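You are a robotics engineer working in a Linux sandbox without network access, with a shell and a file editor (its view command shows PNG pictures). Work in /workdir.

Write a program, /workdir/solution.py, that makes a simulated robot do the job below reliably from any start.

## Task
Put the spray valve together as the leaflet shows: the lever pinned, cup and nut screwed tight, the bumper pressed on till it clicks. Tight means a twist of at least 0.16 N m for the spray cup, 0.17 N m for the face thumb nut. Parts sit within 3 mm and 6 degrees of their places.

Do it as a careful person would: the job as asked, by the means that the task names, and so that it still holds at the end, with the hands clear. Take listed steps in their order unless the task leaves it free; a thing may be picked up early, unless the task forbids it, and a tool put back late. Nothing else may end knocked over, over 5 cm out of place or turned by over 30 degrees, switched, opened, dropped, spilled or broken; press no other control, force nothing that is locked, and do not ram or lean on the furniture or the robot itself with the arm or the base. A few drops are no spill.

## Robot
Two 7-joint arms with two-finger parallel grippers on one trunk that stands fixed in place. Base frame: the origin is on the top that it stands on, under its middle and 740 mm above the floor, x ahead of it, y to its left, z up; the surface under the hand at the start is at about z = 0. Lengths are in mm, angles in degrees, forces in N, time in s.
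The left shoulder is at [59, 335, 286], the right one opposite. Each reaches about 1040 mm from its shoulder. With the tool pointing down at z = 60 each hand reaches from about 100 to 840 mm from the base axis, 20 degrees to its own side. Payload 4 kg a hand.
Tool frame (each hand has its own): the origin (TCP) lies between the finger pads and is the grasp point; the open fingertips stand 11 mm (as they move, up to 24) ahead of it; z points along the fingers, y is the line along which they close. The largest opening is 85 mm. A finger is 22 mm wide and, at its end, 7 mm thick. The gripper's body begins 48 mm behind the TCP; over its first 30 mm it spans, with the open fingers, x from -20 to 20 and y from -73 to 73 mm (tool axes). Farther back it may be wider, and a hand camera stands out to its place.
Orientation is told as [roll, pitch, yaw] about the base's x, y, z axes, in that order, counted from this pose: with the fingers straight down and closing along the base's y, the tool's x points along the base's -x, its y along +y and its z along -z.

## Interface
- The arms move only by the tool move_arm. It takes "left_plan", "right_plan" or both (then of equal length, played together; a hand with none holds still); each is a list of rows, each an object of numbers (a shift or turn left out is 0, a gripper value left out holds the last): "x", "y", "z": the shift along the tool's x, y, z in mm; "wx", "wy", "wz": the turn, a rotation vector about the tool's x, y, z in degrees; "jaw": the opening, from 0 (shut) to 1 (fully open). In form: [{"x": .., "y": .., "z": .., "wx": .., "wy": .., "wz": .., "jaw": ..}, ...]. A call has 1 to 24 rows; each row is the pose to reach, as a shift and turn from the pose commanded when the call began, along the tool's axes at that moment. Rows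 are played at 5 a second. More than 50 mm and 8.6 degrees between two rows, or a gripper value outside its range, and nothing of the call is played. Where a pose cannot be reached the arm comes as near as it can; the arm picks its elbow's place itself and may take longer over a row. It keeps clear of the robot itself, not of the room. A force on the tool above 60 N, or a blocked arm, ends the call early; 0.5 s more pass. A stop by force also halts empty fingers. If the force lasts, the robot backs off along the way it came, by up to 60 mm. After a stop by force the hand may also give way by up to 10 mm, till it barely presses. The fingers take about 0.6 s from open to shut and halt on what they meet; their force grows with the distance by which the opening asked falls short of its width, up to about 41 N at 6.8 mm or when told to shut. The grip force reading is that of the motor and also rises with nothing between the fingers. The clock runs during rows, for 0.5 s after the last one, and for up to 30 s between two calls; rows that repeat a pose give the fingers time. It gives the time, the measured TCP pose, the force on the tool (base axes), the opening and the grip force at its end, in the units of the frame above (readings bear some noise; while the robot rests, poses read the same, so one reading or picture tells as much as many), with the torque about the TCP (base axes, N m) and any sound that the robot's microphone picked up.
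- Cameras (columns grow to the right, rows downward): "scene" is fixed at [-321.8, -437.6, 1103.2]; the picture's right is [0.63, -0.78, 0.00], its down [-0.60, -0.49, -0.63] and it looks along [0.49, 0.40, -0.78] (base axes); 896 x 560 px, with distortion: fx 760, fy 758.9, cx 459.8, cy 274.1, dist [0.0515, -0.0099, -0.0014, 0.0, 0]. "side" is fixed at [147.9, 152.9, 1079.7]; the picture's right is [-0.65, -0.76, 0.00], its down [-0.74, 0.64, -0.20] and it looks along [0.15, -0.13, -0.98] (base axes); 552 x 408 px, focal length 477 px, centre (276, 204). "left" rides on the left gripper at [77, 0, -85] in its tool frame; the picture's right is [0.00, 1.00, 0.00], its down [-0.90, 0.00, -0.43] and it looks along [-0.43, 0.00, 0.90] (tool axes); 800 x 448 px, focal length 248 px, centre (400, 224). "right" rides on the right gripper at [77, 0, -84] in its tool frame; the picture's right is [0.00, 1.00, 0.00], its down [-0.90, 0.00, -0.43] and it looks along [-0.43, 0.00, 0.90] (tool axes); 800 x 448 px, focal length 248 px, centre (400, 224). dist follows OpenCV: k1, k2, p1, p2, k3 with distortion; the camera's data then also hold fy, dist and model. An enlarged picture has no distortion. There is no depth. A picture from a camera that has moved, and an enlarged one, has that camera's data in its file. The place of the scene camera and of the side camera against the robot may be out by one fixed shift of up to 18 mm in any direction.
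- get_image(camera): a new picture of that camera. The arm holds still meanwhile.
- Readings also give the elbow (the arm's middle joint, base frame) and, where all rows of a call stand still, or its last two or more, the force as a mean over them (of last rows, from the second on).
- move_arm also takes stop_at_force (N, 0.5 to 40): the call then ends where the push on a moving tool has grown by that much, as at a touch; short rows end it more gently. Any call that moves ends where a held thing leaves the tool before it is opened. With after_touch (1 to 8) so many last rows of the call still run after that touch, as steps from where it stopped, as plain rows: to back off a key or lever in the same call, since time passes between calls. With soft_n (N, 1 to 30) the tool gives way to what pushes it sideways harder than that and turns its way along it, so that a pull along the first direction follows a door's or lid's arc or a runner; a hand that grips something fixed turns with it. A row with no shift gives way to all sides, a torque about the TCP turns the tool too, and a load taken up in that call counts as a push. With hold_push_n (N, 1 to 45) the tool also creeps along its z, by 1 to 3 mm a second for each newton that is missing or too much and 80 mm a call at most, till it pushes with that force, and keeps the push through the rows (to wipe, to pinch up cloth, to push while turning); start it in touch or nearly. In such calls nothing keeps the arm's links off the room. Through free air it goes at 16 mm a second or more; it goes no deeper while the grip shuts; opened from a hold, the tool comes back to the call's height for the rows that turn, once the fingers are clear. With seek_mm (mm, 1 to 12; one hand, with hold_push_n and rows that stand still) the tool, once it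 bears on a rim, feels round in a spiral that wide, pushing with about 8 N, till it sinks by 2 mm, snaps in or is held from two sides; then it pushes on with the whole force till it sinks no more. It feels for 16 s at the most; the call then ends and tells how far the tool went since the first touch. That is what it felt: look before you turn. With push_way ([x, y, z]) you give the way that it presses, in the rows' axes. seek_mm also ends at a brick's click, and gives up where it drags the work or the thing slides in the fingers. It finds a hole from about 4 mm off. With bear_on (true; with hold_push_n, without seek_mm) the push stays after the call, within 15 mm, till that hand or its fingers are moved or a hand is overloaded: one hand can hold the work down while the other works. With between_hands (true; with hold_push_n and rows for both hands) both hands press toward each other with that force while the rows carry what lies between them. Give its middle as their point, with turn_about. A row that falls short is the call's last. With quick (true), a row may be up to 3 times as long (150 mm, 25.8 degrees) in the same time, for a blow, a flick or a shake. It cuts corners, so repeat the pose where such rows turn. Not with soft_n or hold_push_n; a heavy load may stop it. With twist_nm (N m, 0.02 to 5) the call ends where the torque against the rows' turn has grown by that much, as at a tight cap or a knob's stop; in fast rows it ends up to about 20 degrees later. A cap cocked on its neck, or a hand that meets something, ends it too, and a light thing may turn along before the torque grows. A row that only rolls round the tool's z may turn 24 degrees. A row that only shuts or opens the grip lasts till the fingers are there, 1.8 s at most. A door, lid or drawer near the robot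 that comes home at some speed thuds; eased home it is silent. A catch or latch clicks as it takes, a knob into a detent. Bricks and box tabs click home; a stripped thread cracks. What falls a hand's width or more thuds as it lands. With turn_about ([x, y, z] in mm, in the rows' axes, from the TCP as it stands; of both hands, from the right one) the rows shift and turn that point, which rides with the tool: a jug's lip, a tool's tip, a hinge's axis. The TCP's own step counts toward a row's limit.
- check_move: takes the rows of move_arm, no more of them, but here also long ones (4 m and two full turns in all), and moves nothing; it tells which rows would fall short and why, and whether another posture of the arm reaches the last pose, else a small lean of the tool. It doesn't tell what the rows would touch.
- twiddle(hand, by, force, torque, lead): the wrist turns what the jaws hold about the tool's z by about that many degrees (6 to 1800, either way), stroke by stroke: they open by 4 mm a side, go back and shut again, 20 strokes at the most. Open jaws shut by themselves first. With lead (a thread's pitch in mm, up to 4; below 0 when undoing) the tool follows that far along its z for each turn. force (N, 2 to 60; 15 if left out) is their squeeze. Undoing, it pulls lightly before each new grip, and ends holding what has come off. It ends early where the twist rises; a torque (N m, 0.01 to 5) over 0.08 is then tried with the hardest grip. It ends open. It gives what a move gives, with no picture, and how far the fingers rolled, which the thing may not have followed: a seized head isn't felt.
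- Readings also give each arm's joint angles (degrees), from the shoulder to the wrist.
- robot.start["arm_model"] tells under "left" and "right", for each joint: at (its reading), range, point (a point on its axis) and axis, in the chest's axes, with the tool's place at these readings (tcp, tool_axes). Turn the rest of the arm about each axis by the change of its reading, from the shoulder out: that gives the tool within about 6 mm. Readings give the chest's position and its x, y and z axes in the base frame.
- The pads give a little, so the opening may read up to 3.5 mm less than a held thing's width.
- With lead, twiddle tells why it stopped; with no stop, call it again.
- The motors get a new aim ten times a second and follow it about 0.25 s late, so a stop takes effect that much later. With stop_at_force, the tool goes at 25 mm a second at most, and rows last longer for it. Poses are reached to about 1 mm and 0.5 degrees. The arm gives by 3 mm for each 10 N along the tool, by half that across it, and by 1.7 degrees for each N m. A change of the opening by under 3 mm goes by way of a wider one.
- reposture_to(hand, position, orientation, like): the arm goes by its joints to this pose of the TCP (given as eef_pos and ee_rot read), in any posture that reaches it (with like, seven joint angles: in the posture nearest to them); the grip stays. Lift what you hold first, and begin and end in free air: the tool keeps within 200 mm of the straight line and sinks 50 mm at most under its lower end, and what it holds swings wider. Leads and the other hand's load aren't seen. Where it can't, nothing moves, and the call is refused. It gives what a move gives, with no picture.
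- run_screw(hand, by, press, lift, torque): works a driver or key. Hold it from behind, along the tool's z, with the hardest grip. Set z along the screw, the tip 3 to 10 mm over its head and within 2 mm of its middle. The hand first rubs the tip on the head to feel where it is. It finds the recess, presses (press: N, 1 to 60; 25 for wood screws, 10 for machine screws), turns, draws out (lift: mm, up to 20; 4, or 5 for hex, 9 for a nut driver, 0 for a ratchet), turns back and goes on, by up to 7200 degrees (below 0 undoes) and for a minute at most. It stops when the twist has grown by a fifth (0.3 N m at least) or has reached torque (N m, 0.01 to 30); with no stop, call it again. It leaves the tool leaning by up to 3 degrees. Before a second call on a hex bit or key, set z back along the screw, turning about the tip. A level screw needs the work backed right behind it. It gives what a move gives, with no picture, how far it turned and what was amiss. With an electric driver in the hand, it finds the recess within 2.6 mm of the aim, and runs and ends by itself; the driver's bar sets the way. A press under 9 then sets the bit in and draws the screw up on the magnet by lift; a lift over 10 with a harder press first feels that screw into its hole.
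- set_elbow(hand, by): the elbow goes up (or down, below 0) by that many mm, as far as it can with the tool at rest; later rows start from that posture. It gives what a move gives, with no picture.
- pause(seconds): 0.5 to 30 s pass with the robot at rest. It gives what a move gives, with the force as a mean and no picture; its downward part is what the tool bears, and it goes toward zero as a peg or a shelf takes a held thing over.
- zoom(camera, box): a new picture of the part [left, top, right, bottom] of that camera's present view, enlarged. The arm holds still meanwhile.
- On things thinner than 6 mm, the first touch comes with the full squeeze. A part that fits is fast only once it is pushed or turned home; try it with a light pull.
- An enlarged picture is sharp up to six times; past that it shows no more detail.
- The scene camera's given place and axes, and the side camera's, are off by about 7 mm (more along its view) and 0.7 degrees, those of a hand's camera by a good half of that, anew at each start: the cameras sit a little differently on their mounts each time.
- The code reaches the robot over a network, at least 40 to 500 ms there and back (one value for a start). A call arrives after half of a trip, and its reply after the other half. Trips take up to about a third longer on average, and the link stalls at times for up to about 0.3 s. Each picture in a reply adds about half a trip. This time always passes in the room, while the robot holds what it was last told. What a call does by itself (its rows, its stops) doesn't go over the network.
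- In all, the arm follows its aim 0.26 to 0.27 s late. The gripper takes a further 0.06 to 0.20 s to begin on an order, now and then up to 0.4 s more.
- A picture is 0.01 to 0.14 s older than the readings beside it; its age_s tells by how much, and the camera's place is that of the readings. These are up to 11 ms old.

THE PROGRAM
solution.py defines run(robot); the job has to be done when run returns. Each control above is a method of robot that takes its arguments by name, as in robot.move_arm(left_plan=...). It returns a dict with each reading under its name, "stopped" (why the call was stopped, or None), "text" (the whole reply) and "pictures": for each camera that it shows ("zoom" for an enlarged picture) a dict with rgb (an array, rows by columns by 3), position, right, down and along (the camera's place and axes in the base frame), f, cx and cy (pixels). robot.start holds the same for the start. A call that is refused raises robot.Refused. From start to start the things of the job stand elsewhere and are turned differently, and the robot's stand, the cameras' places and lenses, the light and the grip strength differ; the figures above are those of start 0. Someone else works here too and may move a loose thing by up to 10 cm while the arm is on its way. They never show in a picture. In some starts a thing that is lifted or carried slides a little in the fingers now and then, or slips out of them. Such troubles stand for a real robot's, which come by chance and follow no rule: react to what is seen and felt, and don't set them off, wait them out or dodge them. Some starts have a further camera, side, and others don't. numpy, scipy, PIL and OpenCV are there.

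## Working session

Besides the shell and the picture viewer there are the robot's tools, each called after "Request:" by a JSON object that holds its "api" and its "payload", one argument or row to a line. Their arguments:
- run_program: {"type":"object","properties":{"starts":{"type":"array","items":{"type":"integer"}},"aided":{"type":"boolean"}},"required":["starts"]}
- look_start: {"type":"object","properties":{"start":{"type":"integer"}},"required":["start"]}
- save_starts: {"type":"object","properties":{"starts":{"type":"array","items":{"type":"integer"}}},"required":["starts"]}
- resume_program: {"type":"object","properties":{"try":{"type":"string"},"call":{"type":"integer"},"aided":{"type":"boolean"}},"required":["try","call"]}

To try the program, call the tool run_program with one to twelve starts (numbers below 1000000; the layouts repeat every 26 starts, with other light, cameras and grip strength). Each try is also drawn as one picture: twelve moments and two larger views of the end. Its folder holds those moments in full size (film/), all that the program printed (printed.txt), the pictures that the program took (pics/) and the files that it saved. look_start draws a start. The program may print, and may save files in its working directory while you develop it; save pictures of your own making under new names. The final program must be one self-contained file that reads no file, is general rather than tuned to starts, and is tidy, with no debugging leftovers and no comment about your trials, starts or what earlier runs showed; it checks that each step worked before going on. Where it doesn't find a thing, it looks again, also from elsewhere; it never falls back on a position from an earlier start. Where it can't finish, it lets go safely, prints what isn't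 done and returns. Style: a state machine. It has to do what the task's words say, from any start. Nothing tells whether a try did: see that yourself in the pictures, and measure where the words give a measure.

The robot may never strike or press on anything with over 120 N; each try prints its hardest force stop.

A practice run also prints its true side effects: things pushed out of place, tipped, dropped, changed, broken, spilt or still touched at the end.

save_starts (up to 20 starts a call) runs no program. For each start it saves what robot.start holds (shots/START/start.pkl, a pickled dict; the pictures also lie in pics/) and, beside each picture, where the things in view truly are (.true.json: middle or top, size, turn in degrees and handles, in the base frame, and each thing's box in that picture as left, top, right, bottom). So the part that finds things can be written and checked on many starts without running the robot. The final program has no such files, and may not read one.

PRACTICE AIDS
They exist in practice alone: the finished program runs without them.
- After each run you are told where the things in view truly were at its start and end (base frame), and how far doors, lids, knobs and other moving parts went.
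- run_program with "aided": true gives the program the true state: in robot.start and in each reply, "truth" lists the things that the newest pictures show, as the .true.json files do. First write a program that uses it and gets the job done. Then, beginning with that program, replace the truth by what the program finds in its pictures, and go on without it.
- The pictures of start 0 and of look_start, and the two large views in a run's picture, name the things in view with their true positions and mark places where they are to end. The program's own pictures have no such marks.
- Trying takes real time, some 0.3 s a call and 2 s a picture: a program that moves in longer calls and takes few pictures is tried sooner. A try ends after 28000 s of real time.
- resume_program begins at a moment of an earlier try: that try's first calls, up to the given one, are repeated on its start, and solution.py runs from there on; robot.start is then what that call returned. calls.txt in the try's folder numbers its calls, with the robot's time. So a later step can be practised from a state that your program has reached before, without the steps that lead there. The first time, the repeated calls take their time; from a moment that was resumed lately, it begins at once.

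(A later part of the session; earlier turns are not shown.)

```bash
cd /workdir; cat src/k_bench.py; cat src/m_places.py
```

```text
# --------------------------------------------------------------- the bench

LOOSE = (RING, LEVER, BUMPER, CUP, GASKET, FACE, CARTRIDGE, PIN, NUT, RESTRICTOR, STRAINER)
FOOT, HEAD = Part("valve foot", BODY.shape[:1]), Part("valve head", BODY.shape[1:])
# Where the left hand looks from (x, y, z and its camera's bearing), in turn; the right one mirrors it.
STATIONS = ((300, 230, 470, 180), (400, 120, 430, 0), (200, 90, 380, -50), (480, 440, 440, 180), (290, 560, 400, 10))
SURE, DOUBTFUL = 0.3, 0.17


class Sighting:
    """A part laid onto some views, and how well it fits them."""

    def __init__(self, part, T, views, spans, frame=None, scenery=()):
        frame = shift(*part.centre(T)) if frame is None else frame
        fit = Fit(part.shape, T, views, spans, frame, scenery, part.grain)
        self.pose, self.support = fit.pose, fit.support
        self.merit = fit.support * likeness(part, fit.pose, views, scenery)


class Bench:
    """What is known of the things on the table."""

    def __init__(self, room, hands):
        self.room, self.hands = room, hands
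        self.fixtures, self.places, self.fitted, self.mistakes = [], {}, {}, []
        self.cradles, self.fallen = {}, set()

    @property
    def body(self):
        return self.places[BODY]

    def assembly(self):
        """The body and the parts on it, each with its pose."""
        return [(BODY, self.body), *((part, self.body @ T) for part, T in self.fitted.items())]

    def in_hand(self):
        return [(hand.part, hand.pose @ hand.held) for hand in self.hands if hand.part]

    def scenery(self, *without):
        """What may hide a part near the body."""
        things = [(part.shape, T) for part, T in self.assembly() + self.in_hand() if part not in without]
        return things + [finger for hand in self.hands if hand.part for finger in fingers(hand.pose, hand.opening)]

    def note(self, part, T):
        self.places[part] = T
        things = self.assembly() if part is BODY else [(part, T)]
        self.room.things[part.name] = [solid for thing, U in things for solid in thing.solids(U)]

    def forget(self, part):
        self.places.pop(part, None)
        self.room.things.pop(part.name, None)

    def note_fitted(self, part, T):
        self.forget(part)
        self.fitted[part] = T
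        self.note(BODY, self.body)

    def note_loose(self, part, T=None):
        """A part is not on the body after all; T: where it is, if that is known."""
        self.fitted.pop(part, None)
        self.note(BODY, self.body)
        if T is not None:
            self.note(part, T)

    def tray_under(self, point):
        return next((T for part, T in self.fixtures if part is TRAY and np.all(np.abs(carry(inverse(T), point)[:2]) < [168, 128])), None)

    def level(self, part, point):
        """The height of what a part lies on at a point."""
        if part is BODY:
            return 0.0
        if BODY in self.places and np.all(np.abs(carry(inverse(self.body), point)[:2]) < BODY.high[:2]):
            return PLATE_TOP
        if self.tray_under(point) is None:
            return 0.0
        return part.levels[1] if norm((point - self.cradles.get(part, point))[:2]) < 12.0 else TRAY_FLOOR

    def note_cradle(self, part, T):
        tray = self.tray_under(T[:3, 3])
        if part in CRADLES and tray is not None:
            frame = placed(tray if part.round_about is Z else T, T[:3, 3] * [1, 1, 0])
            self.cradles[part] = T[:3, 3]
            self.room.things[part.name + " cradle"] = [block(frame, low, high) for low, high in CRADLES[part]]

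    # -- the whole table

    def views_from(self, station):
        views = []
        for hand in self.hands:
            T = placed(pointing(station[3]), station[:3])
            try:
                if station[1] < 200:
                    hand.other.make_way()
                hand.travel(T if hand.side == "left" else mirrored(T))
                views.append(hand.overlook())
            except Trouble as trouble:
                print(trouble)
        return views

    def find_fixtures(self, survey):
        for part, solids in ((LEAFLET, leaflet_solids), (TRAY, tray_solids), (TRAY, tray_solids)):
            if sum(other is part for other, _ in self.fixtures) < (2 if part is TRAY else 1):
                merit, T, _ = survey.find(part, self.within_reach, self.fixtures)
                if merit > 0.25:
                    self.fixtures.append((part, placed(T, T[:3, 3] * [1, 1, 0])))
                    self.room.things["%s %d" % (part.name, len(self.fixtures))] = solids(self.fixtures[-1][1])
        return len(self.fixtures) == 3

    @staticmethod
    def within_reach(places):
        return (places[:, 0] > -150.0) & (np.hypot(places[:, 0], places[:, 1]) < 900.0)

    def find_part(self, survey, part, known):
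        """The merit and the pose of a part's best sighting, set onto what it lies on."""
        def allowed(places):
            wrong = [np.linalg.norm(places[:, :2] - spot[:2], axis=1) < 6.0 for other, spot in self.mistakes if other is part]
            return self.within_reach(places) & (np.sum(wrong, axis=0) < 2)

        if part is BODY:
            whole = [piece.moved(T) for thing, T in [(BODY, np.eye(4)), *self.fitted.items()] for piece in thing.shape]
            merit, T, _ = survey.find(Part(BODY.name, whole, levels=(0.0,)), allowed, known)
            return merit, self.body if T is not None and BODY in self.places and max(apart(T, self.body)) < 4.0 else T
        best = survey.find(part, allowed, known)
        if len(part.rests) > 1 and best[0] < (0.5 if part in self.fallen else SURE):
            best = max(best, survey.find(part, allowed, known, part.rests[1:]), key=lambda row: row[0] - 0.05 * (row is not best))
        merit, T, view = best
        if T is None:
            return merit, T
        sight = part.centre(T) - view.eye
        return merit, shift(*sight / sight[2] * (self.level(part, T[:3, 3]) - part.foot(T))) @ T

    def survey(self, needed):
        """Find all that lies about anew, from further stations too until the needed parts are found; gives their merits."""
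        held = [part for part, _ in self.in_hand()]
        merits = {part: 0.0 for part in (BODY, *LOOSE) if part not in self.fitted and part not in held}
        for station in STATIONS:
            survey = Survey(self.views_from(station))
            complete = self.find_fixtures(survey)
            for part in [part for part, merit in merits.items() if merit < SURE]:
                known = self.fixtures + self.in_hand() + (self.assembly() if merits.get(BODY, 0.0) >= SURE else [])
                known += [(other, self.places[other]) for other in LOOSE if merits.get(other, 0.0) >= SURE]
                merit, T = self.find_part(survey, part, known)
                if merit > max(merits[part], DOUBTFUL):
                    merits[part] = merit
                    self.note(part, T)
            if complete and all(merits.get(part, 1.0) >= SURE for part in needed):
                break
        for part in [part for part, merit in merits.items() if merit == 0.0]:
            self.forget(part)
        return merits

    def free_places(self, part, rest):
        """Poses in which a part can lie by itself, on the table or in a tray, at spots that are well spread."""
        solids = above_floor(self.room.solids((part.name,)))
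        spots = np.array([(x, y, 8.0) for x in range(170, 561, 15) for y in range(-375, 376, 15)])
        rooms = clearance(spots[:, None], solids, part.radius + 45.0)
        merits = np.where(rooms > 25.0, rooms - 0.1 * np.linalg.norm(spots - [340.0, 0.0, 8.0], axis=1), -np.inf)
        for _ in range(9):
            if merits.max() > -np.inf:
                spot = spots[np.argmax(merits)]
                merits[np.linalg.norm(spots - spot, axis=1) < 70.0] = -np.inf
                level = 0.0 if self.tray_under(spot) is None else TRAY_FLOOR
                places = [shift(*spot[:2], level) @ turn(Z, yaw) @ rest for yaw in range(0, 360, 30)]
                yield [T for T in places if clearance(carry(T, part.skin), solids) > 12.0]

    # -- close up

    def sight(self, part, T, views, spans, frame=None, scenery=(), least=DOUBTFUL):
        sighting = Sighting(part, T, views, spans, frame, scenery)
        if sighting.merit < least:
            raise Trouble("the %s is not seen where it should be" % part.name)
        return sighting.pose

    def sight_loose(self, part, views):
        """Set right the place of a part that lies about; one that has fallen may lean or be reversed."""
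        def attempt(T, lean=0.0):
            swivel = part.has_yaw(T) * np.clip(400.0 / part.radius, 6.0, 10.0)
            pitch = max(lean, 6.0 * (part.round_about is X and part.foot(T) < 7.0))
            frame = shift(*part.centre(T)) @ turn(Z, bearing(T[:3, 0]))
            return Sighting(part, T, views, [6, 6, 4 * (part is not BODY), lean, pitch, swivel], frame, scenery)

        T, scenery = self.places[part], self.scenery(part)
        best = attempt(T)
        if part.round_about is Z and T[2, 2] < 0.9:
            self.fallen.add(part)
            upright = attempt(shift(*part.centre(T)[:2], self.level(part, T[:3, 3])) @ part.rests[0])
            best = upright if upright.merit > 0.9 * best.merit else best
        if part is not BODY and (part in self.fallen or best.merit < SURE):
            for start in [best.pose, T] + [part.reversed(T)] * (part is NUT):
                leaning = attempt(start, 10.0)
                best = leaning if leaning.merit > 1.2 * best.merit else best
        if best.merit < (0.25 if part is BODY else DOUBTFUL):
            self.mistakes.append((part, part.centre(T)))
            raise Trouble("the %s is not seen where it should be" % part.name)
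        T, level = best.pose, self.level(part, best.pose[:3, 3])
        if 0.1 < abs(part.foot(T) - level) < 2.0:
            T = Sighting(part, raised(T, level - part.foot(T)), views, [1.5, 1.5, 0, 0, 0, 2.0 * part.has_yaw(T)], scenery=scenery).pose
        self.note(part, self.right_way_up(part, T, views))

    def right_way_up(self, part, T, views):
        return part.reversed(T) if part in MARKS and part in self.fallen and seems_reversed(part, T, views) else T

    def sight_valve(self, views):
        """Set the body's place right by the look of its head, or of the cup once that is on it."""
        top, body = CUP if CUP in self.fitted else HEAD, raised(self.body, -self.body[2, 3])
        T = body @ self.fitted.get(top, np.eye(4))
        seen = self.sight(top, T, views, [4, 4, 1.5 * (len(views) > 1), 0, 0, 3.0 * (top is HEAD)], shift(*body[:3, 3] + 160.0 * Z),
                          self.scenery(BODY if top is HEAD else top), 0.22)
        body = seen @ inverse(T) @ body
        self.note(BODY, raised(body, np.clip(body[2, 3], -1.5, 1.5) - body[2, 3]))

    def sight_held(self, hand, views):
        """Set right how the part lies in the fingers, in which it may have slid or turned."""
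        part, T = hand.part, hand.pose @ hand.held
        frame, scenery = hand.pose @ shift(*tip(part) - 5.0 * Z), self.scenery(part)
        swing_span = min(2.0, 90.0 / part.radius)
        best = Sighting(part, T, views, [*[0.6 * len(views)] * 3, 1.0, swing_span, 1.0], frame, scenery)
        for pitches, gain in (((0.0,), 1.1), ((-10.0, 10.0, -22.0, 22.0), 1.15)):
            for pitch in pitches:
                wide = Sighting(part, about(frame, turn(Y, pitch)) @ T, views, [5, 1, 5, 2, 6, 2], frame, scenery)
                best = wide if wide.merit > gain * best.merit else best
            if best.merit > SURE:
                break
        if best.merit < DOUBTFUL:
            raise Trouble("the %s is not seen in the fingers" % part.name)
        taken_upright = hand.held[2, 2] < -0.95
        hand.held = inverse(hand.pose) @ (best.pose if taken_upright else self.right_way_up(part, best.pose, views))


# ------------------------------------------------------- places on the body

def lever_pose(gap, angle):
    """The lever with its eye a gap before the hinge, swung out from hanging by an angle."""
    return shift(*HINGE + gap * X) @ turn(Y, -angle) @ pose(np.stack([Z, -X, -Y], 1), 0.0) @ inverse(LEVER_EYE)


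# For the parts that go on from above: the height of their foot as they meet the valve, once they are in, and at home.
HEIGHTS = {STRAINER: (SPIGOT_TOP, 176.5, 156.0), RESTRICTOR: (SPIGOT_TOP, 177.5, 170.0), CUP: (SPIGOT_TOP, 175.0, 168.0),
           GASKET: (195.5, 194.5, 186.6), FACE: (213.7, 195.0, 192.5), NUT: (213.7, 211.8, 203.8), BUMPER: (195.5, 193.0, 184.0)}
HOMES = {RING: shift(z=21.5), CARTRIDGE: shift(22.0, 0.0, BORE[2]) @ turn(Z, 180.0), LEVER: lever_pose(0.0, 0.0),
         PIN: shift(*HINGE - 6.3 * Y) @ turn(Z, 90.0), **{part: shift(z=heights[2]) for part, heights in HEIGHTS.items()}}
PITCHES = {CUP: 1.35, NUT: 1.1}
TWISTS = (0.25, 0.25, 0.25, 0.25, 0.25, 0.2, 0.2)
FIRST_TURN = 90.0
LEVER_SWING = 60.0

# The ring snakes down past the hinge and the valve's bore: its centre, the bearing of its grip and its two tilts.
RING_WAY = [shift(x, y, z) @ turn(Z, grip - 90.0) @ turn(X, -roll) @ turn(Y, pitch) for x, y, z, grip, roll, pitch in (
    (14.5, 0, 215, 105, 0, 0), (14.5, 0, 160, 105, 0, 0), (13.5, 1, 146, 107, 2, 2), (5, 6, 134, 114, 8, 2),
    (6, 4, 107, 113, 19, 2), (5, 7, 90, 119, 15, 5), (-3, 8, 80, 145, 8, 7), (-4, 4, 42, 145, 6, 10), (0, 0, 32, 145, 3, 10))]
# For the parts that go in sideways: how the shut fingers stand at their back end, and how far behind it they wait.
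PUSHERS = {CARTRIDGE: (reaching(pointing(0.0, 35.0), [11.0, 0.0, tip_reach(0.0)], CARTRIDGE.low * X), 34.0),
           PIN: (reaching(pointing(0.0), [11.0, 0.0, tip_reach(0.0)], PIN.low * X - 5.5 * Z), 18.0)}


def pushing(part, body, gap):
    return body @ HOMES[part] @ shift(x=-gap) @ PUSHERS[part][0]


def least_gap(grip):
    """How far from home a cartridge that is held so has to be let go, lest the fingers meet the hinge's ears."""
    gaps = np.arange(3.0, 12.6, 0.5)
    return next((gap for gap in gaps if abs(carry(inverse(HOMES[CARTRIDGE] @ shift(x=-gap) @ grip), HINGE)[0]) > 19.3), gaps[-1])


def hanging_way(body, tool):
    """The tool's poses while it lets the pinned lever down."""
    hinge, pads = body @ shift(*HINGE), shift(z=16.0)
    return [about(hinge, turn(Y, (LEVER_SWING - 8.0) * share)) @ tool @ about(pads, turn(Y, -25.0 * min(1.0, 1.5 * share)))
            for share in np.linspace(0.0, 1.0, 14)[1:]]


def fitting_ways(part, body, grip):
    """The ways by which a part that is held so can be put onto the body."""
    home = body @ HOMES[part]
    if part is RING:
        return [[body @ (T if grip[1, 3] > 0 else mirrored(T)) @ grip for T in RING_WAY]]
    if part is CARTRIDGE:
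        return [[home @ shift(x=-48.0) @ grip, home @ shift(x=-7.0) @ grip, pushing(part, body, 0.0)]]
    if part is PIN:
        return [[home @ shift(-38.0, 0.0, 38.0) @ grip, home @ shift(x=-9.0) @ grip]]
    if part is LEVER:
        tools = [body @ lever_pose(gap, LEVER_SWING) @ grip for gap in (40.0, 0.0)]
        return [tools + hanging_way(body, tools[1])[6::6]]
    turns = (0.0, FIRST_TURN / 2, FIRST_TURN) if part in PITCHES and grip[2, 2] < -0.95 else (0.0,)
    return [[body @ shift(z=HEIGHTS[part][0] + lift) @ turn(Z, yaw - by) @ grip for lift, by in ((45, 0), *((0, by) for by in turns))]
            for yaw in range(0, 360, 30)]


def dragging_ways(start, goal):
    """The body's ways over the table, with their penalties; it tips least when drawn along its own y."""
    step = (goal - start)[:3, 3]
    for yaw in (bearing(start[:3, 0]), bearing(step) + 90.0, bearing(step) - 90.0):
        stops = [start, placed(turn(Z, yaw), start[:3, 3]), placed(turn(Z, yaw), goal[:3, 3]), goal]
        way = [T for A, B in zip(stops, stops[1:]) if max(apart(A, B)) > 0.5 for T in blend(A, B, 7.0, 6.0)]
        yield len(way) + 40.0 * bool(way) + 1.5 * abs(step @ heading(yaw)), way


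PLATE = box_skin([-75.0, -60.0, 1.0], [75.0, 60.0, 18.0], 12.0)
```

```bash
cd /workdir; cat src/e_hand.py; cat src/j_grips.py
```

```text
# ------------------------------------------------------------------- hands

GIVE = 0.3  # mm by which the arm yields for each N


class Trouble(Exception):
    """A step did not go as planned."""


class NoWay(Trouble):
    """A hand cannot get to a pose."""


class Misfit(Trouble):
    """A part is seen to sit badly."""


class Link:
    """The line to the robot; it keeps the newest readings."""

    def __init__(self, robot):
        self.robot = robot
        self.readings, self.sounds = dict(robot.start), []

    def call(self, name, **arguments):
        reply = getattr(self.robot, name)(**arguments)
        self.readings.update(reply)
        self.sounds += [word.strip(",;.") for line in reply["text"].splitlines() if line.startswith("heard") for word in line.split()[1:]]
        return reply


class Hand:
    def __init__(self, link, room, side):
        self.link, self.room, self.side = link, room, side
        self.other = None
        self.part, self.held, self.width = None, np.eye(4), 0.0
        self.way_out = []
        start = link.robot.start
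        self.linkage = Linkage(start["arm_model"][side], np.array(start["chest position"]), side)
        self.correction = np.eye(4)
        self.bias = np.zeros(3)
        self.aim = self.reading
        self.note_bias(View(start["pictures"][side]))
        self.park = placed(pointing(0.0), self.linkage.shoulder + [300.0, 160.0 * self.linkage.out, 90.0])

    def read(self, name):
        return self.link.readings[self.side + "_" + name]

    @property
    def reading(self):
        return from_reading(self.read("eef_pos"), self.read("ee_rot"))

    @property
    def pose(self):
        return shift(*self.bias) @ self.reading

    @property
    def joints(self):
        return np.array(self.read("joint angles"), float)

    @property
    def opening(self):
        return float(self.read("gripper_width"))

    @property
    def load(self):
        """Points on what the hand holds, in the tool frame."""
        return carry(self.held, self.part.skin[::5]) if self.part else np.zeros((0, 3))

    def grip(self, part, held):
        """Shut the fingers on a part; held: its pose in the tool frame."""
        opening = self.opening
        self.set_fingers(WIDTHS[part] - 10.0)
        if abs(self.opening - WIDTHS[part]) > 3.5:
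            self.set_fingers(opening)
            raise Trouble("the fingers did not get hold of the %s" % part.name)
        self.part, self.held, self.width = part, held, self.opening

    def check_hold(self, reply):
        for hand in (self.other, self):
            told = hand is self and "left the tool" in (reply["stopped"] or "")
            if hand.part and (told or hand.opening < hand.width - 4.0):
                name, hand.part = hand.part.name, None
                raise Trouble("the %s has left the fingers" % name)

    def note_bias(self, view):
        """A picture tells the tool's place more exactly than the pose reading does."""
        bias = (view.given @ inverse(MOUNT))[:3, 3] - self.reading[:3, 3]
        if norm(bias) < 2.5:
            self.bias = bias

    # -- moving

    def rows(self, poses, opening=None):
        rows, last = [], np.zeros(3)
        for T in poses:
            step = inverse(self.aim) @ shift(*-self.bias) @ T
            vector = turn_vector(step)
            last = min((vector + 360.0 * k * unit(vector) for k in (-1, 0, 1)), key=lambda v: norm(v - last))
            row = dict(zip(("x", "y", "z", "wx", "wy", "wz"), map(float, [*step[:3, 3], *last])))
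            if opening is not None:
                row["jaw"] = float(np.clip(opening / FULL_OPENING, 0.0, 1.0))
            rows.append(row)
        return rows

    @property
    def goal(self):
        """The pose that the hand was last told to take."""
        return shift(*self.bias) @ self.aim

    def play(self, poses, opening=None, **options):
        """Go through the poses; the reply of the last call, which may have been stopped."""
        for first in range(0, len(poses), 24):
            batch = poses[first:first + 24]
            reply = self.link.call("move_arm", **{self.side + "_plan": self.rows(batch, opening)}, **options)
            self.aim = shift(*-self.bias) @ batch[-1]
            distance, angle = apart(self.aim, self.reading)
            ended = reply["stopped"] or distance > 12.0 or angle > 5.0
            force = np.array(self.read("contact_force"))
            if ended or distance > 2.5 and norm(force) < 2.5:
                self.aim = self.reading
            elif "hold_push_n" in options:
                way = self.reading[:3, :3] @ options.get("push_way", Z)
                self.aim = shift(*-GIVE * way * (force @ way)) @ self.reading
            self.check_hold(reply)
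            if ended:
                break
        return reply

    def line(self, T, step=45.0, opening=None, **options):
        return self.play(blend(self.goal, T, step, min(8.0, step)), opening, **options)

    def slide(self, vector, step=45.0, opening=None, **options):
        return self.line(shift(*vector) @ self.goal, step, opening, **options)

    def set_fingers(self, opening, rows=1):
        return self.play([self.goal] * rows, opening)

    def approach(self, T, step=12.0, force=6.0):
        """Go straight to T, which should be free of all touch."""
        if self.line(T, step, stop_at_force=force)["stopped"] or apart(self.pose, T)[0] > 5.0:
            raise Trouble("the %s hand met something on its way" % self.side)

    def trim(self, T, across=np.zeros(3), within=0.35):
        """Take out what is left of the error at T, all of it or that across a direction."""
        for _ in range(3):
            error = T[:3, 3] - self.pose[:3, 3]
            error -= across * (error @ across)
            if norm(error) <= within:
                break
            self.slide(0.8 * error)

    def press(self, way, force, **options):
        """Creep along a way (in the base frame) until the tool pushes with that force."""
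        return self.play([self.goal] * 5, hold_push_n=force, push_way=[float(v) for v in way @ self.goal[:3, :3]], **options)

    def feed(self, way, length, slack, asides):
        """Slide on, giving way at each touch; where the load sticks, try again a little aside. Whether it got far enough."""
        start, gone, asides = self.goal, 0.0, list(asides)
        origin = self.pose[:3, 3]
        while True:
            self.slide((length - gone) * way, 1.0, stop_at_force=3.0)
            before, gone = gone, (self.pose[:3, 3] - origin) @ way
            if gone > length - slack:
                return True
            if gone < before + 1.0:
                self.slide(-gone * way, 6.0, stop_at_force=6.0)
                if not asides:
                    return False
                self.line(shift(*asides.pop(0)) @ start, 3.0)
                gone = (self.pose[:3, 3] - origin) @ way

    def release(self, opening):
        self.part = None
        self.set_fingers(opening, 2)

    def withdraw(self):
        """Leave the work by the way that was noted for it; a part that holds the hand back is let go."""
        while self.way_out:
            if self.line(self.way_out[0], 20.0, stop_at_force=8.0)["stopped"] and self.part:
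                name = self.part.name
                self.release(self.opening + 8.0)
                raise Trouble("the %s does not come free" % name)
            self.way_out.pop(0)

    def work(self, name, **arguments):
        """A control that moves the hand by itself."""
        reply = self.link.call(name, hand=self.side, **arguments)
        self.aim = self.reading
        self.check_hold(reply)
        return reply

    def solids(self, parked=False):
        """This arm and hand, as an obstacle to the other."""
        T, joints = (self.park, self.linkage.solve(self.park, [15.0])[0]) if parked else (self.pose, self.joints)
        return [*(ball(centre, 62.0) for centre in self.linkage.balls(joints)), post(T, 55, -350, -165),
                block(T, [-55, -60, -170], [97, 60, -80]), block(T, [-20, -75, -80], [20, 75, -15]),
                block(T, [-11, -self.opening / 2 - 14, -15], [11, self.opening / 2 + 14, 24]),
                *(self.part.solids(T @ self.held) if self.part else ())]

    def room_along(self, poses, joints, skin, solids):
        """How much room the hand and the arm have at each of some poses."""
        arm = clearance(np.array([self.linkage.balls(q)[3:] for q in joints]), solids, 80.0) - 50.0
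        return np.minimum(clearance(np.array([carry(T, skin) for T in poses]), solids), arm)

    def halts(self, T, joints):
        """Places to halt at near a pose: drawn back, raised, or upright high above it."""
        halts = []
        for back, up in ((50, 0), (110, 0), (0, 70), (40, 130), (0, max(300.0 - T[2, 3], 40.0)), (90, 220)):
            P = raised(T @ shift(z=-back), up)
            near = self.linkage.posture(P, joints)
            if near is not None and self.linkage.margin(near) > -5.0:
                halts.append((P, near))
        away = (T[:3, 3] - self.linkage.shoulder) * [1, 1, 0]
        for reach, height in ((np.clip(norm(away), 300.0, 560.0), 320.0), (330.0, 420.0)):
            spot = self.linkage.shoulder * [1, 1, 0] + reach * unit(away) + height * Z
            near = self.linkage.solve(placed(DOWN, spot), [15.0])[0]
            near[6] = np.clip(joints[6], -160.0, 160.0)
            halts.append((placed(self.linkage.forward(near)[0], spot), near))
        return halts

    def route(self, T, barred, least, growth):
        """The quickest way to T as a list of halts (pose and joints), or None; the room asked for grows away from its ends."""
        goal = self.linkage.posture(T, self.joints)
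        if goal is None:
            return None
        skin = np.vstack([hand_skin(self.opening)[::3], self.load])
        solids = self.room.solids() + self.other.solids()
        stops = [(self.pose, self.joints), (T, goal)]
        ends = list(zip([self.pose, T], np.minimum(self.room_along(*zip(*stops), skin, solids), least)))
        stops += self.halts(*stops[0]) + self.halts(*stops[1])
        stops.append((self.linkage.forward(self.linkage.rest)[0], self.linkage.rest))

        def clear(start, end):
            poses, joints = self.linkage.sweep(*start, *end)
            places = np.array([P[:3, 3] for P in poses])
            bulge = np.linalg.norm(places - np.linspace(places[0], places[-1], len(poses)), axis=1).max()
            if bulge > 170.0 or places[:, 2].min() < places[[0, -1], 2].min() - 40.0:
                return False
            wanted = [min(28.0, *(room + growth * np.dot(apart(P, E), [1, 2]) for E, room in ends)) - 2.0 for P in poses]
            return bool(np.all(self.room_along(poses, joints, skin, solids) >= wanted))

        postures = np.array([joints for _, joints in stops])
        lengths = np.abs(postures[:, None] - postures).max(2) + 22.0
        for start, end in barred:
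            lengths[np.ix_(np.abs(postures - start).max(1) < 6.0, np.abs(postures - end).max(1) < 1.0)] = 0.0
        tried = set()
        while True:
            before = csgraph.dijkstra(lengths, indices=0, return_predecessors=True)[1]
            if before[1] < 0:
                return None
            path = [1]
            while path[0] != 0:
                path.insert(0, before[path[0]])
            for leg in zip(path, path[1:]):
                if leg not in tried and not clear(stops[leg[0]], stops[leg[1]]):
                    lengths[leg] = lengths[leg[::-1]] = 0.0
                    break
                tried.add(leg)
            else:
                return [stops[i] for i in path[1:]]

    def drive(self, T, joints, halvings=2):
        """Go to T by the joints, in halves if the robot finds the move too wide; False if it will not."""
        position, orientation = to_reading(shift(*-self.bias) @ T)
        try:
            self.work("reposture_to", position=position, orientation=orientation, like=[float(q) for q in joints])
        except self.link.robot.Refused:
            halts = list(zip(*self.linkage.sweep(self.pose, self.joints, T, joints)))
            return halvings > 0 and all(self.drive(*halt, halvings - 1) for halt in (halts[len(halts) // 2], (T, joints)))
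        distance, angle = apart(self.pose, T)
        if distance > 8.0 or angle > 4.0:
            raise Trouble("the %s arm was stopped on its way" % self.side)
        self.aim = shift(*-self.bias) @ T
        return True

    def travel(self, T, opening=None):
        """Go to T by a way that keeps clear of the room and of the other arm."""
        barred = []
        while len(barred) < 5:
            halts = [] if max(apart(self.pose, T)) < 2.0 else self.route(T, barred, 28.0, 0.15) or self.route(T, barred, 7.0, 0.05)
            if halts is None:
                break
            for halt in halts:
                if not self.drive(*halt):
                    barred.append((self.joints, halt[1]))
                    break
            else:
                if opening is not None and abs(opening - self.opening) > 1.5:
                    self.set_fingers(opening)
                return
        raise NoWay("the %s hand finds no way to its goal" % self.side)

    def make_way(self):
        if apart(self.pose, self.park)[0] > 20.0:
            self.travel(self.park)

    def cost(self, poses, opening, solids, room=8.0, fingers=False):
        """The effort of going through some poses; infinite if the arm cannot, or if it or the hand has too little room."""
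        postures = [self.linkage.posture(poses[0], self.joints)]
        for T in poses[1:]:
            if postures[-1] is not None:
                postures.append(self.linkage.posture(T, postures[-1]))
        if postures[-1] is None or np.abs(np.diff(postures, axis=0)).max(initial=0.0) > 100.0:
            return np.inf
        margin = self.linkage.margin(np.array(postures)).min()
        skin = hand_skin(opening)
        if margin < 2.0 or self.room_along(poses, postures, skin[fingers | (skin[:, 2] < -30.0)], solids).min() < room:
            return np.inf
        return 0.15 * np.abs(postures[0] - self.joints).max() + 0.15 * max(0.0, 22.0 - margin) ** 2

    # -- looking

    def aside(self, T):
        """A pose near T from which the camera sees the same things at another angle."""
        solids = self.room.solids() + self.other.solids()
        for rise, way in itertools.product((35.0, 90.0), (180.0, 120.0, -120.0, 70.0, -70.0)):
            P = shift(*65.0 * heading(bearing(T[:3, 0]) + way) + rise * Z) @ T
            if self.cost([P], FULL_OPENING, solids, 15.0, fingers=True) < np.inf:
                return P
        return raised(T, 70.0)

    def watch(self, points, scenery):
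        """Go to where the camera sees some points from the side, at a wide angle to the other hand's; whether it got there."""
        target, solids = points.mean(0), self.room.solids() + self.other.solids()
        other_sight = unit((self.other.pose @ MOUNT)[:3, 3] - target)

        def cost(T):
            eye = (T @ MOUNT)[:3, 3]
            effort = self.cost([T], self.opening, solids, 28.0, fingers=True)
            return effort + 150.0 * hidden(points, eye, scenery).mean() + 120.0 * max(unit(eye - target) @ other_sight, 0.0) ** 2

        poses = [shift(*target) @ pointing(camera) @ turn(X, -22.0 * side) @ shift(-10.0, -140.0 * side, -105.0)
                 for camera in range(0, 360, 20) for side in (1, -1)]
        for effort, k in sorted((cost(T), k) for k, T in enumerate(poses))[:3]:
            try:
                if effort < np.inf:
                    self.travel(poses[k])
                    return True
            except NoWay:
                continue
        return False

    def zoom(self, box):
        """An enlarged picture of this hand's camera, taken at rest; a whole one without a box."""
        for _ in range(4):
            before = self.reading
            if box is None:
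                picture = self.link.call("get_image", camera=self.side)["pictures"][self.side]
            else:
                picture = self.link.call("zoom", camera=self.side, box=[int(round(v)) for v in box])["pictures"]["zoom"]
            if np.dot(apart(before, self.reading), [1.0, 2.0]) < 0.6:
                break
        view = View(picture, self.correction)
        self.note_bias(view)
        view.tool, view.opening = view.given @ inverse(MOUNT), self.opening
        return view

    def look(self, points, margin=6.0):
        """A picture enlarged to hold some points and a margin round them."""
        c = carry(inverse(self.pose @ MOUNT @ self.correction), points)
        depths, middle = np.maximum(c[:, 2:], 20.0), np.array([WIDTH, HEIGHT]) / 2
        low, high = (FOCAL * (c[:, :2] - margin) / depths).min(0), (FOCAL * (c[:, :2] + margin) / depths).max(0)
        half = middle * np.clip(((high - low) / 2 / middle).max(), 1 / 6, 1.0)
        centre = np.clip(middle + (low + high) / 2, half, 2 * middle - half)
        return self.zoom([*(centre - half), *(centre + half)])

    def look_twice(self, points, first, second, opening=None):
        """Pictures of some points from two poses."""
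        views = []
        for T in (first, second):
            self.travel(T, opening)
            views.append(self.look(points, 10.0))
        return views

    def overlook(self):
        """A fine view of all that lies under the hand."""
        return mosaic(self.zoom(None), [self.zoom([u, v, u + 240, v + 135]) for u in (160, 400) for v in (0, 130)])


# ------------------------------------------------------------------- grips
# A grip is (penalty, the part's pose, the tool's pose in the part's frame, the opening to come with).

WIDTHS = {BODY: 29.9, RING: 6.5, CARTRIDGE: 21.0, PIN: 15.6, LEVER: 9.9, STRAINER: 13.2, RESTRICTOR: 12.8, CUP: 53.3,
          GASKET: 38.8, FACE: 39.5, NUT: 24.3, BUMPER: 58.7}
# Where the fingertips stand above the foot of a round part, and how much higher they may.
TIP_HEIGHTS = {STRAINER: (7.5, 1.5), RESTRICTOR: (4.5, 1.0), CUP: (8.0, 2.5), GASKET: (2.3, 0.0), FACE: (6.0, 1.0),
               NUT: (6.5, 4.0), BUMPER: (7.0, 6.0)}
# From where to where along its axis a round part is widest.
WAISTS = {STRAINER: (0.0, 13.4), RESTRICTOR: (0.0, 9.6), CUP: (12.4, 15.3), GASKET: (0.0, 5.3), FACE: (0.0, 11.2),
          NUT: (5.1, 16.0), BUMPER: (0.0, 22.0)}
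# What a part lies on in its tray, as corners of blocks round its middle.
CRADLES = {RING: [([-48, y - 3.5, 0], [48, y + 3.5, 12]) for y in (-18, 18)],
           GASKET: [([-27, y - 3, 0], [27, y + 3, 12]) for y in (-12, 12)],
           LEVER: [([x - 4, -30, 0], [x + 4, 30, 12]) for x in (-42, 38)],
           PIN: [([-30, -13, 0], [20, 13, 18])], CARTRIDGE: [([-8, -11, 0], [14, 11, 20])]}


def tip(part, x=0.0):
    """A point of the fingers' front edge while they hold a part."""
    return np.array([x, 0.0, tip_reach(WIDTHS[part])])


def ring_grip(lean):
    """The fingers on either side of the ring's wire, leaning along it."""
    return reaching(pointing(180.0, lean), tip(RING, -11.0), [0.0, 38.9, -8.3])


def end_grips(part, *rows):
    """Grips on a long part's back end; the rows give the penalty, the lean and the place of the fingers' rear corner."""
    return [(penalty, reaching(pointing(0.0, lean), tip(part, -11.0), [x, 0.0, z])) for penalty, lean, x, z in rows]


# The pin and the cartridge are taken clear of the posts of their cradles, or of the table.
CARTRIDGE_GRIPS = end_grips(CARTRIDGE, (0, 35, -22.3, -12.3), (40, 28, -25.0, -11.3), (30, 45, -16.5, -11.0),
                            (70, 35, -17.0, -6.8), (70, 45, -13.5, -6.8))
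PIN_GRIPS = end_grips(PIN, (0, 0, -18.5, -5.5), (20, -10, -18.5, -2.5), (45, -20, -18.5, 1.0))
LEVER_GRIPS = [turn(X, 90.0 - 90.0 * side) @ reaching(pointing(4.5 * side), tip(LEVER), [-37.5, -10.8 * side, -6.0])
               for side in (1, -1)]
BODY_GRIPS = [placed(pointing(camera), 140.0 * Z) for camera in (0.0, 180.0)]


def leaned(part, grip, lean):
    """An upright grip with the tool leaning about the line along which the fingers close; they reach as low as before."""
    return grip @ shift(x=11.0 * lean / 45.0) @ about(shift(*tip(part, -11.0 * np.sign(lean))), turn(Y, lean))


def upright_grips(part, T, leans):
    """Grips on a round part that stands, from all sides; a small one may sit off the middle of the pads."""
    (height, spare), width = TIP_HEIGHTS[part], WIDTHS[part]
    asides = (0.0, -4.0, 4.0, -8.0, 8.0) if width < 20.0 else (0.0, -3.0, 3.0)
    grips = [(15.0 * lift + 8.0 * abs(aside) + 3.0 * abs(lean),
              leaned(part, reaching(pointing(0.0), tip(part, aside), (height + lift - min(abs(lean) / 10.0, height - 2.3)) * Z), lean))
             for lift in np.unique([0.0, spare]) for lean in leans for aside in (asides if abs(lean) < 10.0 else (0.0,))]
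    return [(penalty + extra, T @ turn(Z, yaw), grip, width + gap)
            for yaw in range(0, 360, 10) for penalty, grip in grips for gap, extra in ((16.0, 0.0), (7.0, 30.0))]


def fallen_grips(part, T, lowest):
    """Grips on a round part that has fallen over; the fingers stay above a height on its axis."""
    waist, tilt = np.linspace(*WAISTS[part], 15)[:, None] * Z, np.degrees(np.arccos(np.clip(T[2, 2], -1.0, 1.0)))
    grips = []
    for slant, camera, depth, aside in itertools.product(range(45, 181, 15), (0.0, 180.0), (6.0, 3.0, 0.0, -3.0), range(-15, 16, 3)):
        grip = reaching(pointing(180.0, slant) @ turn(Z, camera), tip(part, aside) - depth * Z, waist.mean(0))
        x, _, z = (carry(inverse(grip), waist) - tip(part)).T
        cover = np.mean((np.abs(x) < 10.5) & (z < -0.5))
        clear = carry(grip, [tip(part, -11.0), tip(part, 11.0)])[:, 2].min() >= lowest
        if clear and cover > 0.3 and abs(slant - tilt) < 50.0:
            grips.append((0.5 * abs(slant - tilt) + 60.0 * (1.0 - cover) + 0.1 * camera + 3.0 * (6.0 - depth) + abs(aside), grip))
    yaws = range(0, 360, 30) if tilt > 170.0 else (bearing(T[2, :3]),)
    return [(penalty, T @ turn(Z, yaw), grip, WIDTHS[part] + 12.0) for yaw in yaws for penalty, grip in grips]


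def lying_grips(part, T, grips, lifts):
    """Grips on a long part, also a little higher up and with the fingers less open."""
    up = np.sign(T[2, 2])
    return [(penalty + 15.0 * lift + extra, T, raised(grip, up * lift), WIDTHS[part] + gap)
            for penalty, grip in grips for lift in lifts for gap, extra in ((13.0, 0.0), (7.0, 30.0))]


def ring_grips(T, leans):
    return [(15.0 * lift + lean - 45.0, T @ turn(Z, yaw), raised(grip, lift), WIDTHS[RING] + 7.5) for yaw in range(0, 360, 10)
            for lean in leans for grip in (ring_grip(lean), mirrored(ring_grip(lean))) for lift in (0.0, 2.0, 4.5, 7.0)]


def working_grips(part, T):
    """The grips with which a part that lies so can be put straight into its place."""
    if part is BODY:
        return [(0.0, T, grip, WIDTHS[part] + 25.0) for grip in BODY_GRIPS]
    if part is LEVER:
        return lying_grips(part, T, [(-5.0 * lean, leaned(part, LEVER_GRIPS[int(T[2, 2] < 0)], lean)) for lean in (0.0, -5.0, -10.0)],
                           (0.0, 2.0, 4.0))
    if part.round_about is X:
        return lying_grips(part, T, PIN_GRIPS if part is PIN else CARTRIDGE_GRIPS, (0.0, 1.5, 3.0))
    if part is RING:
        return ring_grips(T, (45.0,))
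    return upright_grips(part, T, (0.0, -7.0, 7.0)) if T[2, 2] > 0.9 else fallen_grips(part, T, TIP_HEIGHTS[part][0])


def moving_grips(part, T):
    """Further grips, which will do for moving a part to a better place."""
    leans = (0.0, -15.0, 15.0, -30.0, 30.0, -45.0, 45.0)
    if part is RING:
        return ring_grips(T, (45.0, 55.0, 65.0))
    if part in TIP_HEIGHTS:
        return upright_grips(part, T, leans) if T[2, 2] > 0.9 else fallen_grips(part, T, -4.0)
    if part is LEVER or part.round_about is X:
        grip = LEVER_GRIPS[int(T[2, 2] < 0)] if part is LEVER else reaching(pointing(0.0), tip(part), [-7.5, 0.0, -5.5])
        grips = [(2.0 * abs(lean), leaned(part, grip @ turn(Z, by), lean)) for by in (0.0, 180.0) for lean in leans[:5]
                 if part is not PIN or lean * (90.0 - by) <= 0.0]
        return lying_grips(part, T, grips, (0.0, 1.5))
    return working_grips(part, T)


def rest_for(part, grip):
    """How a part that is held so is best set down; a round one as near to upright as the tool allows."""
    back = -grip[:3, 2]
    if part.round_about is not Z:
        return part.resting(np.sign(back[2]) * Z)
    ups = [R[2, 2] * Z + abs(R[2, 0]) * unit(back * [1, 1, 0]) for R in part.rests] + [-Z] * (part in MARKS)
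    return part.resting(max(ups, key=lambda up: up[2] + 9.0 * min(up @ back - 0.6, 0.0)))
```

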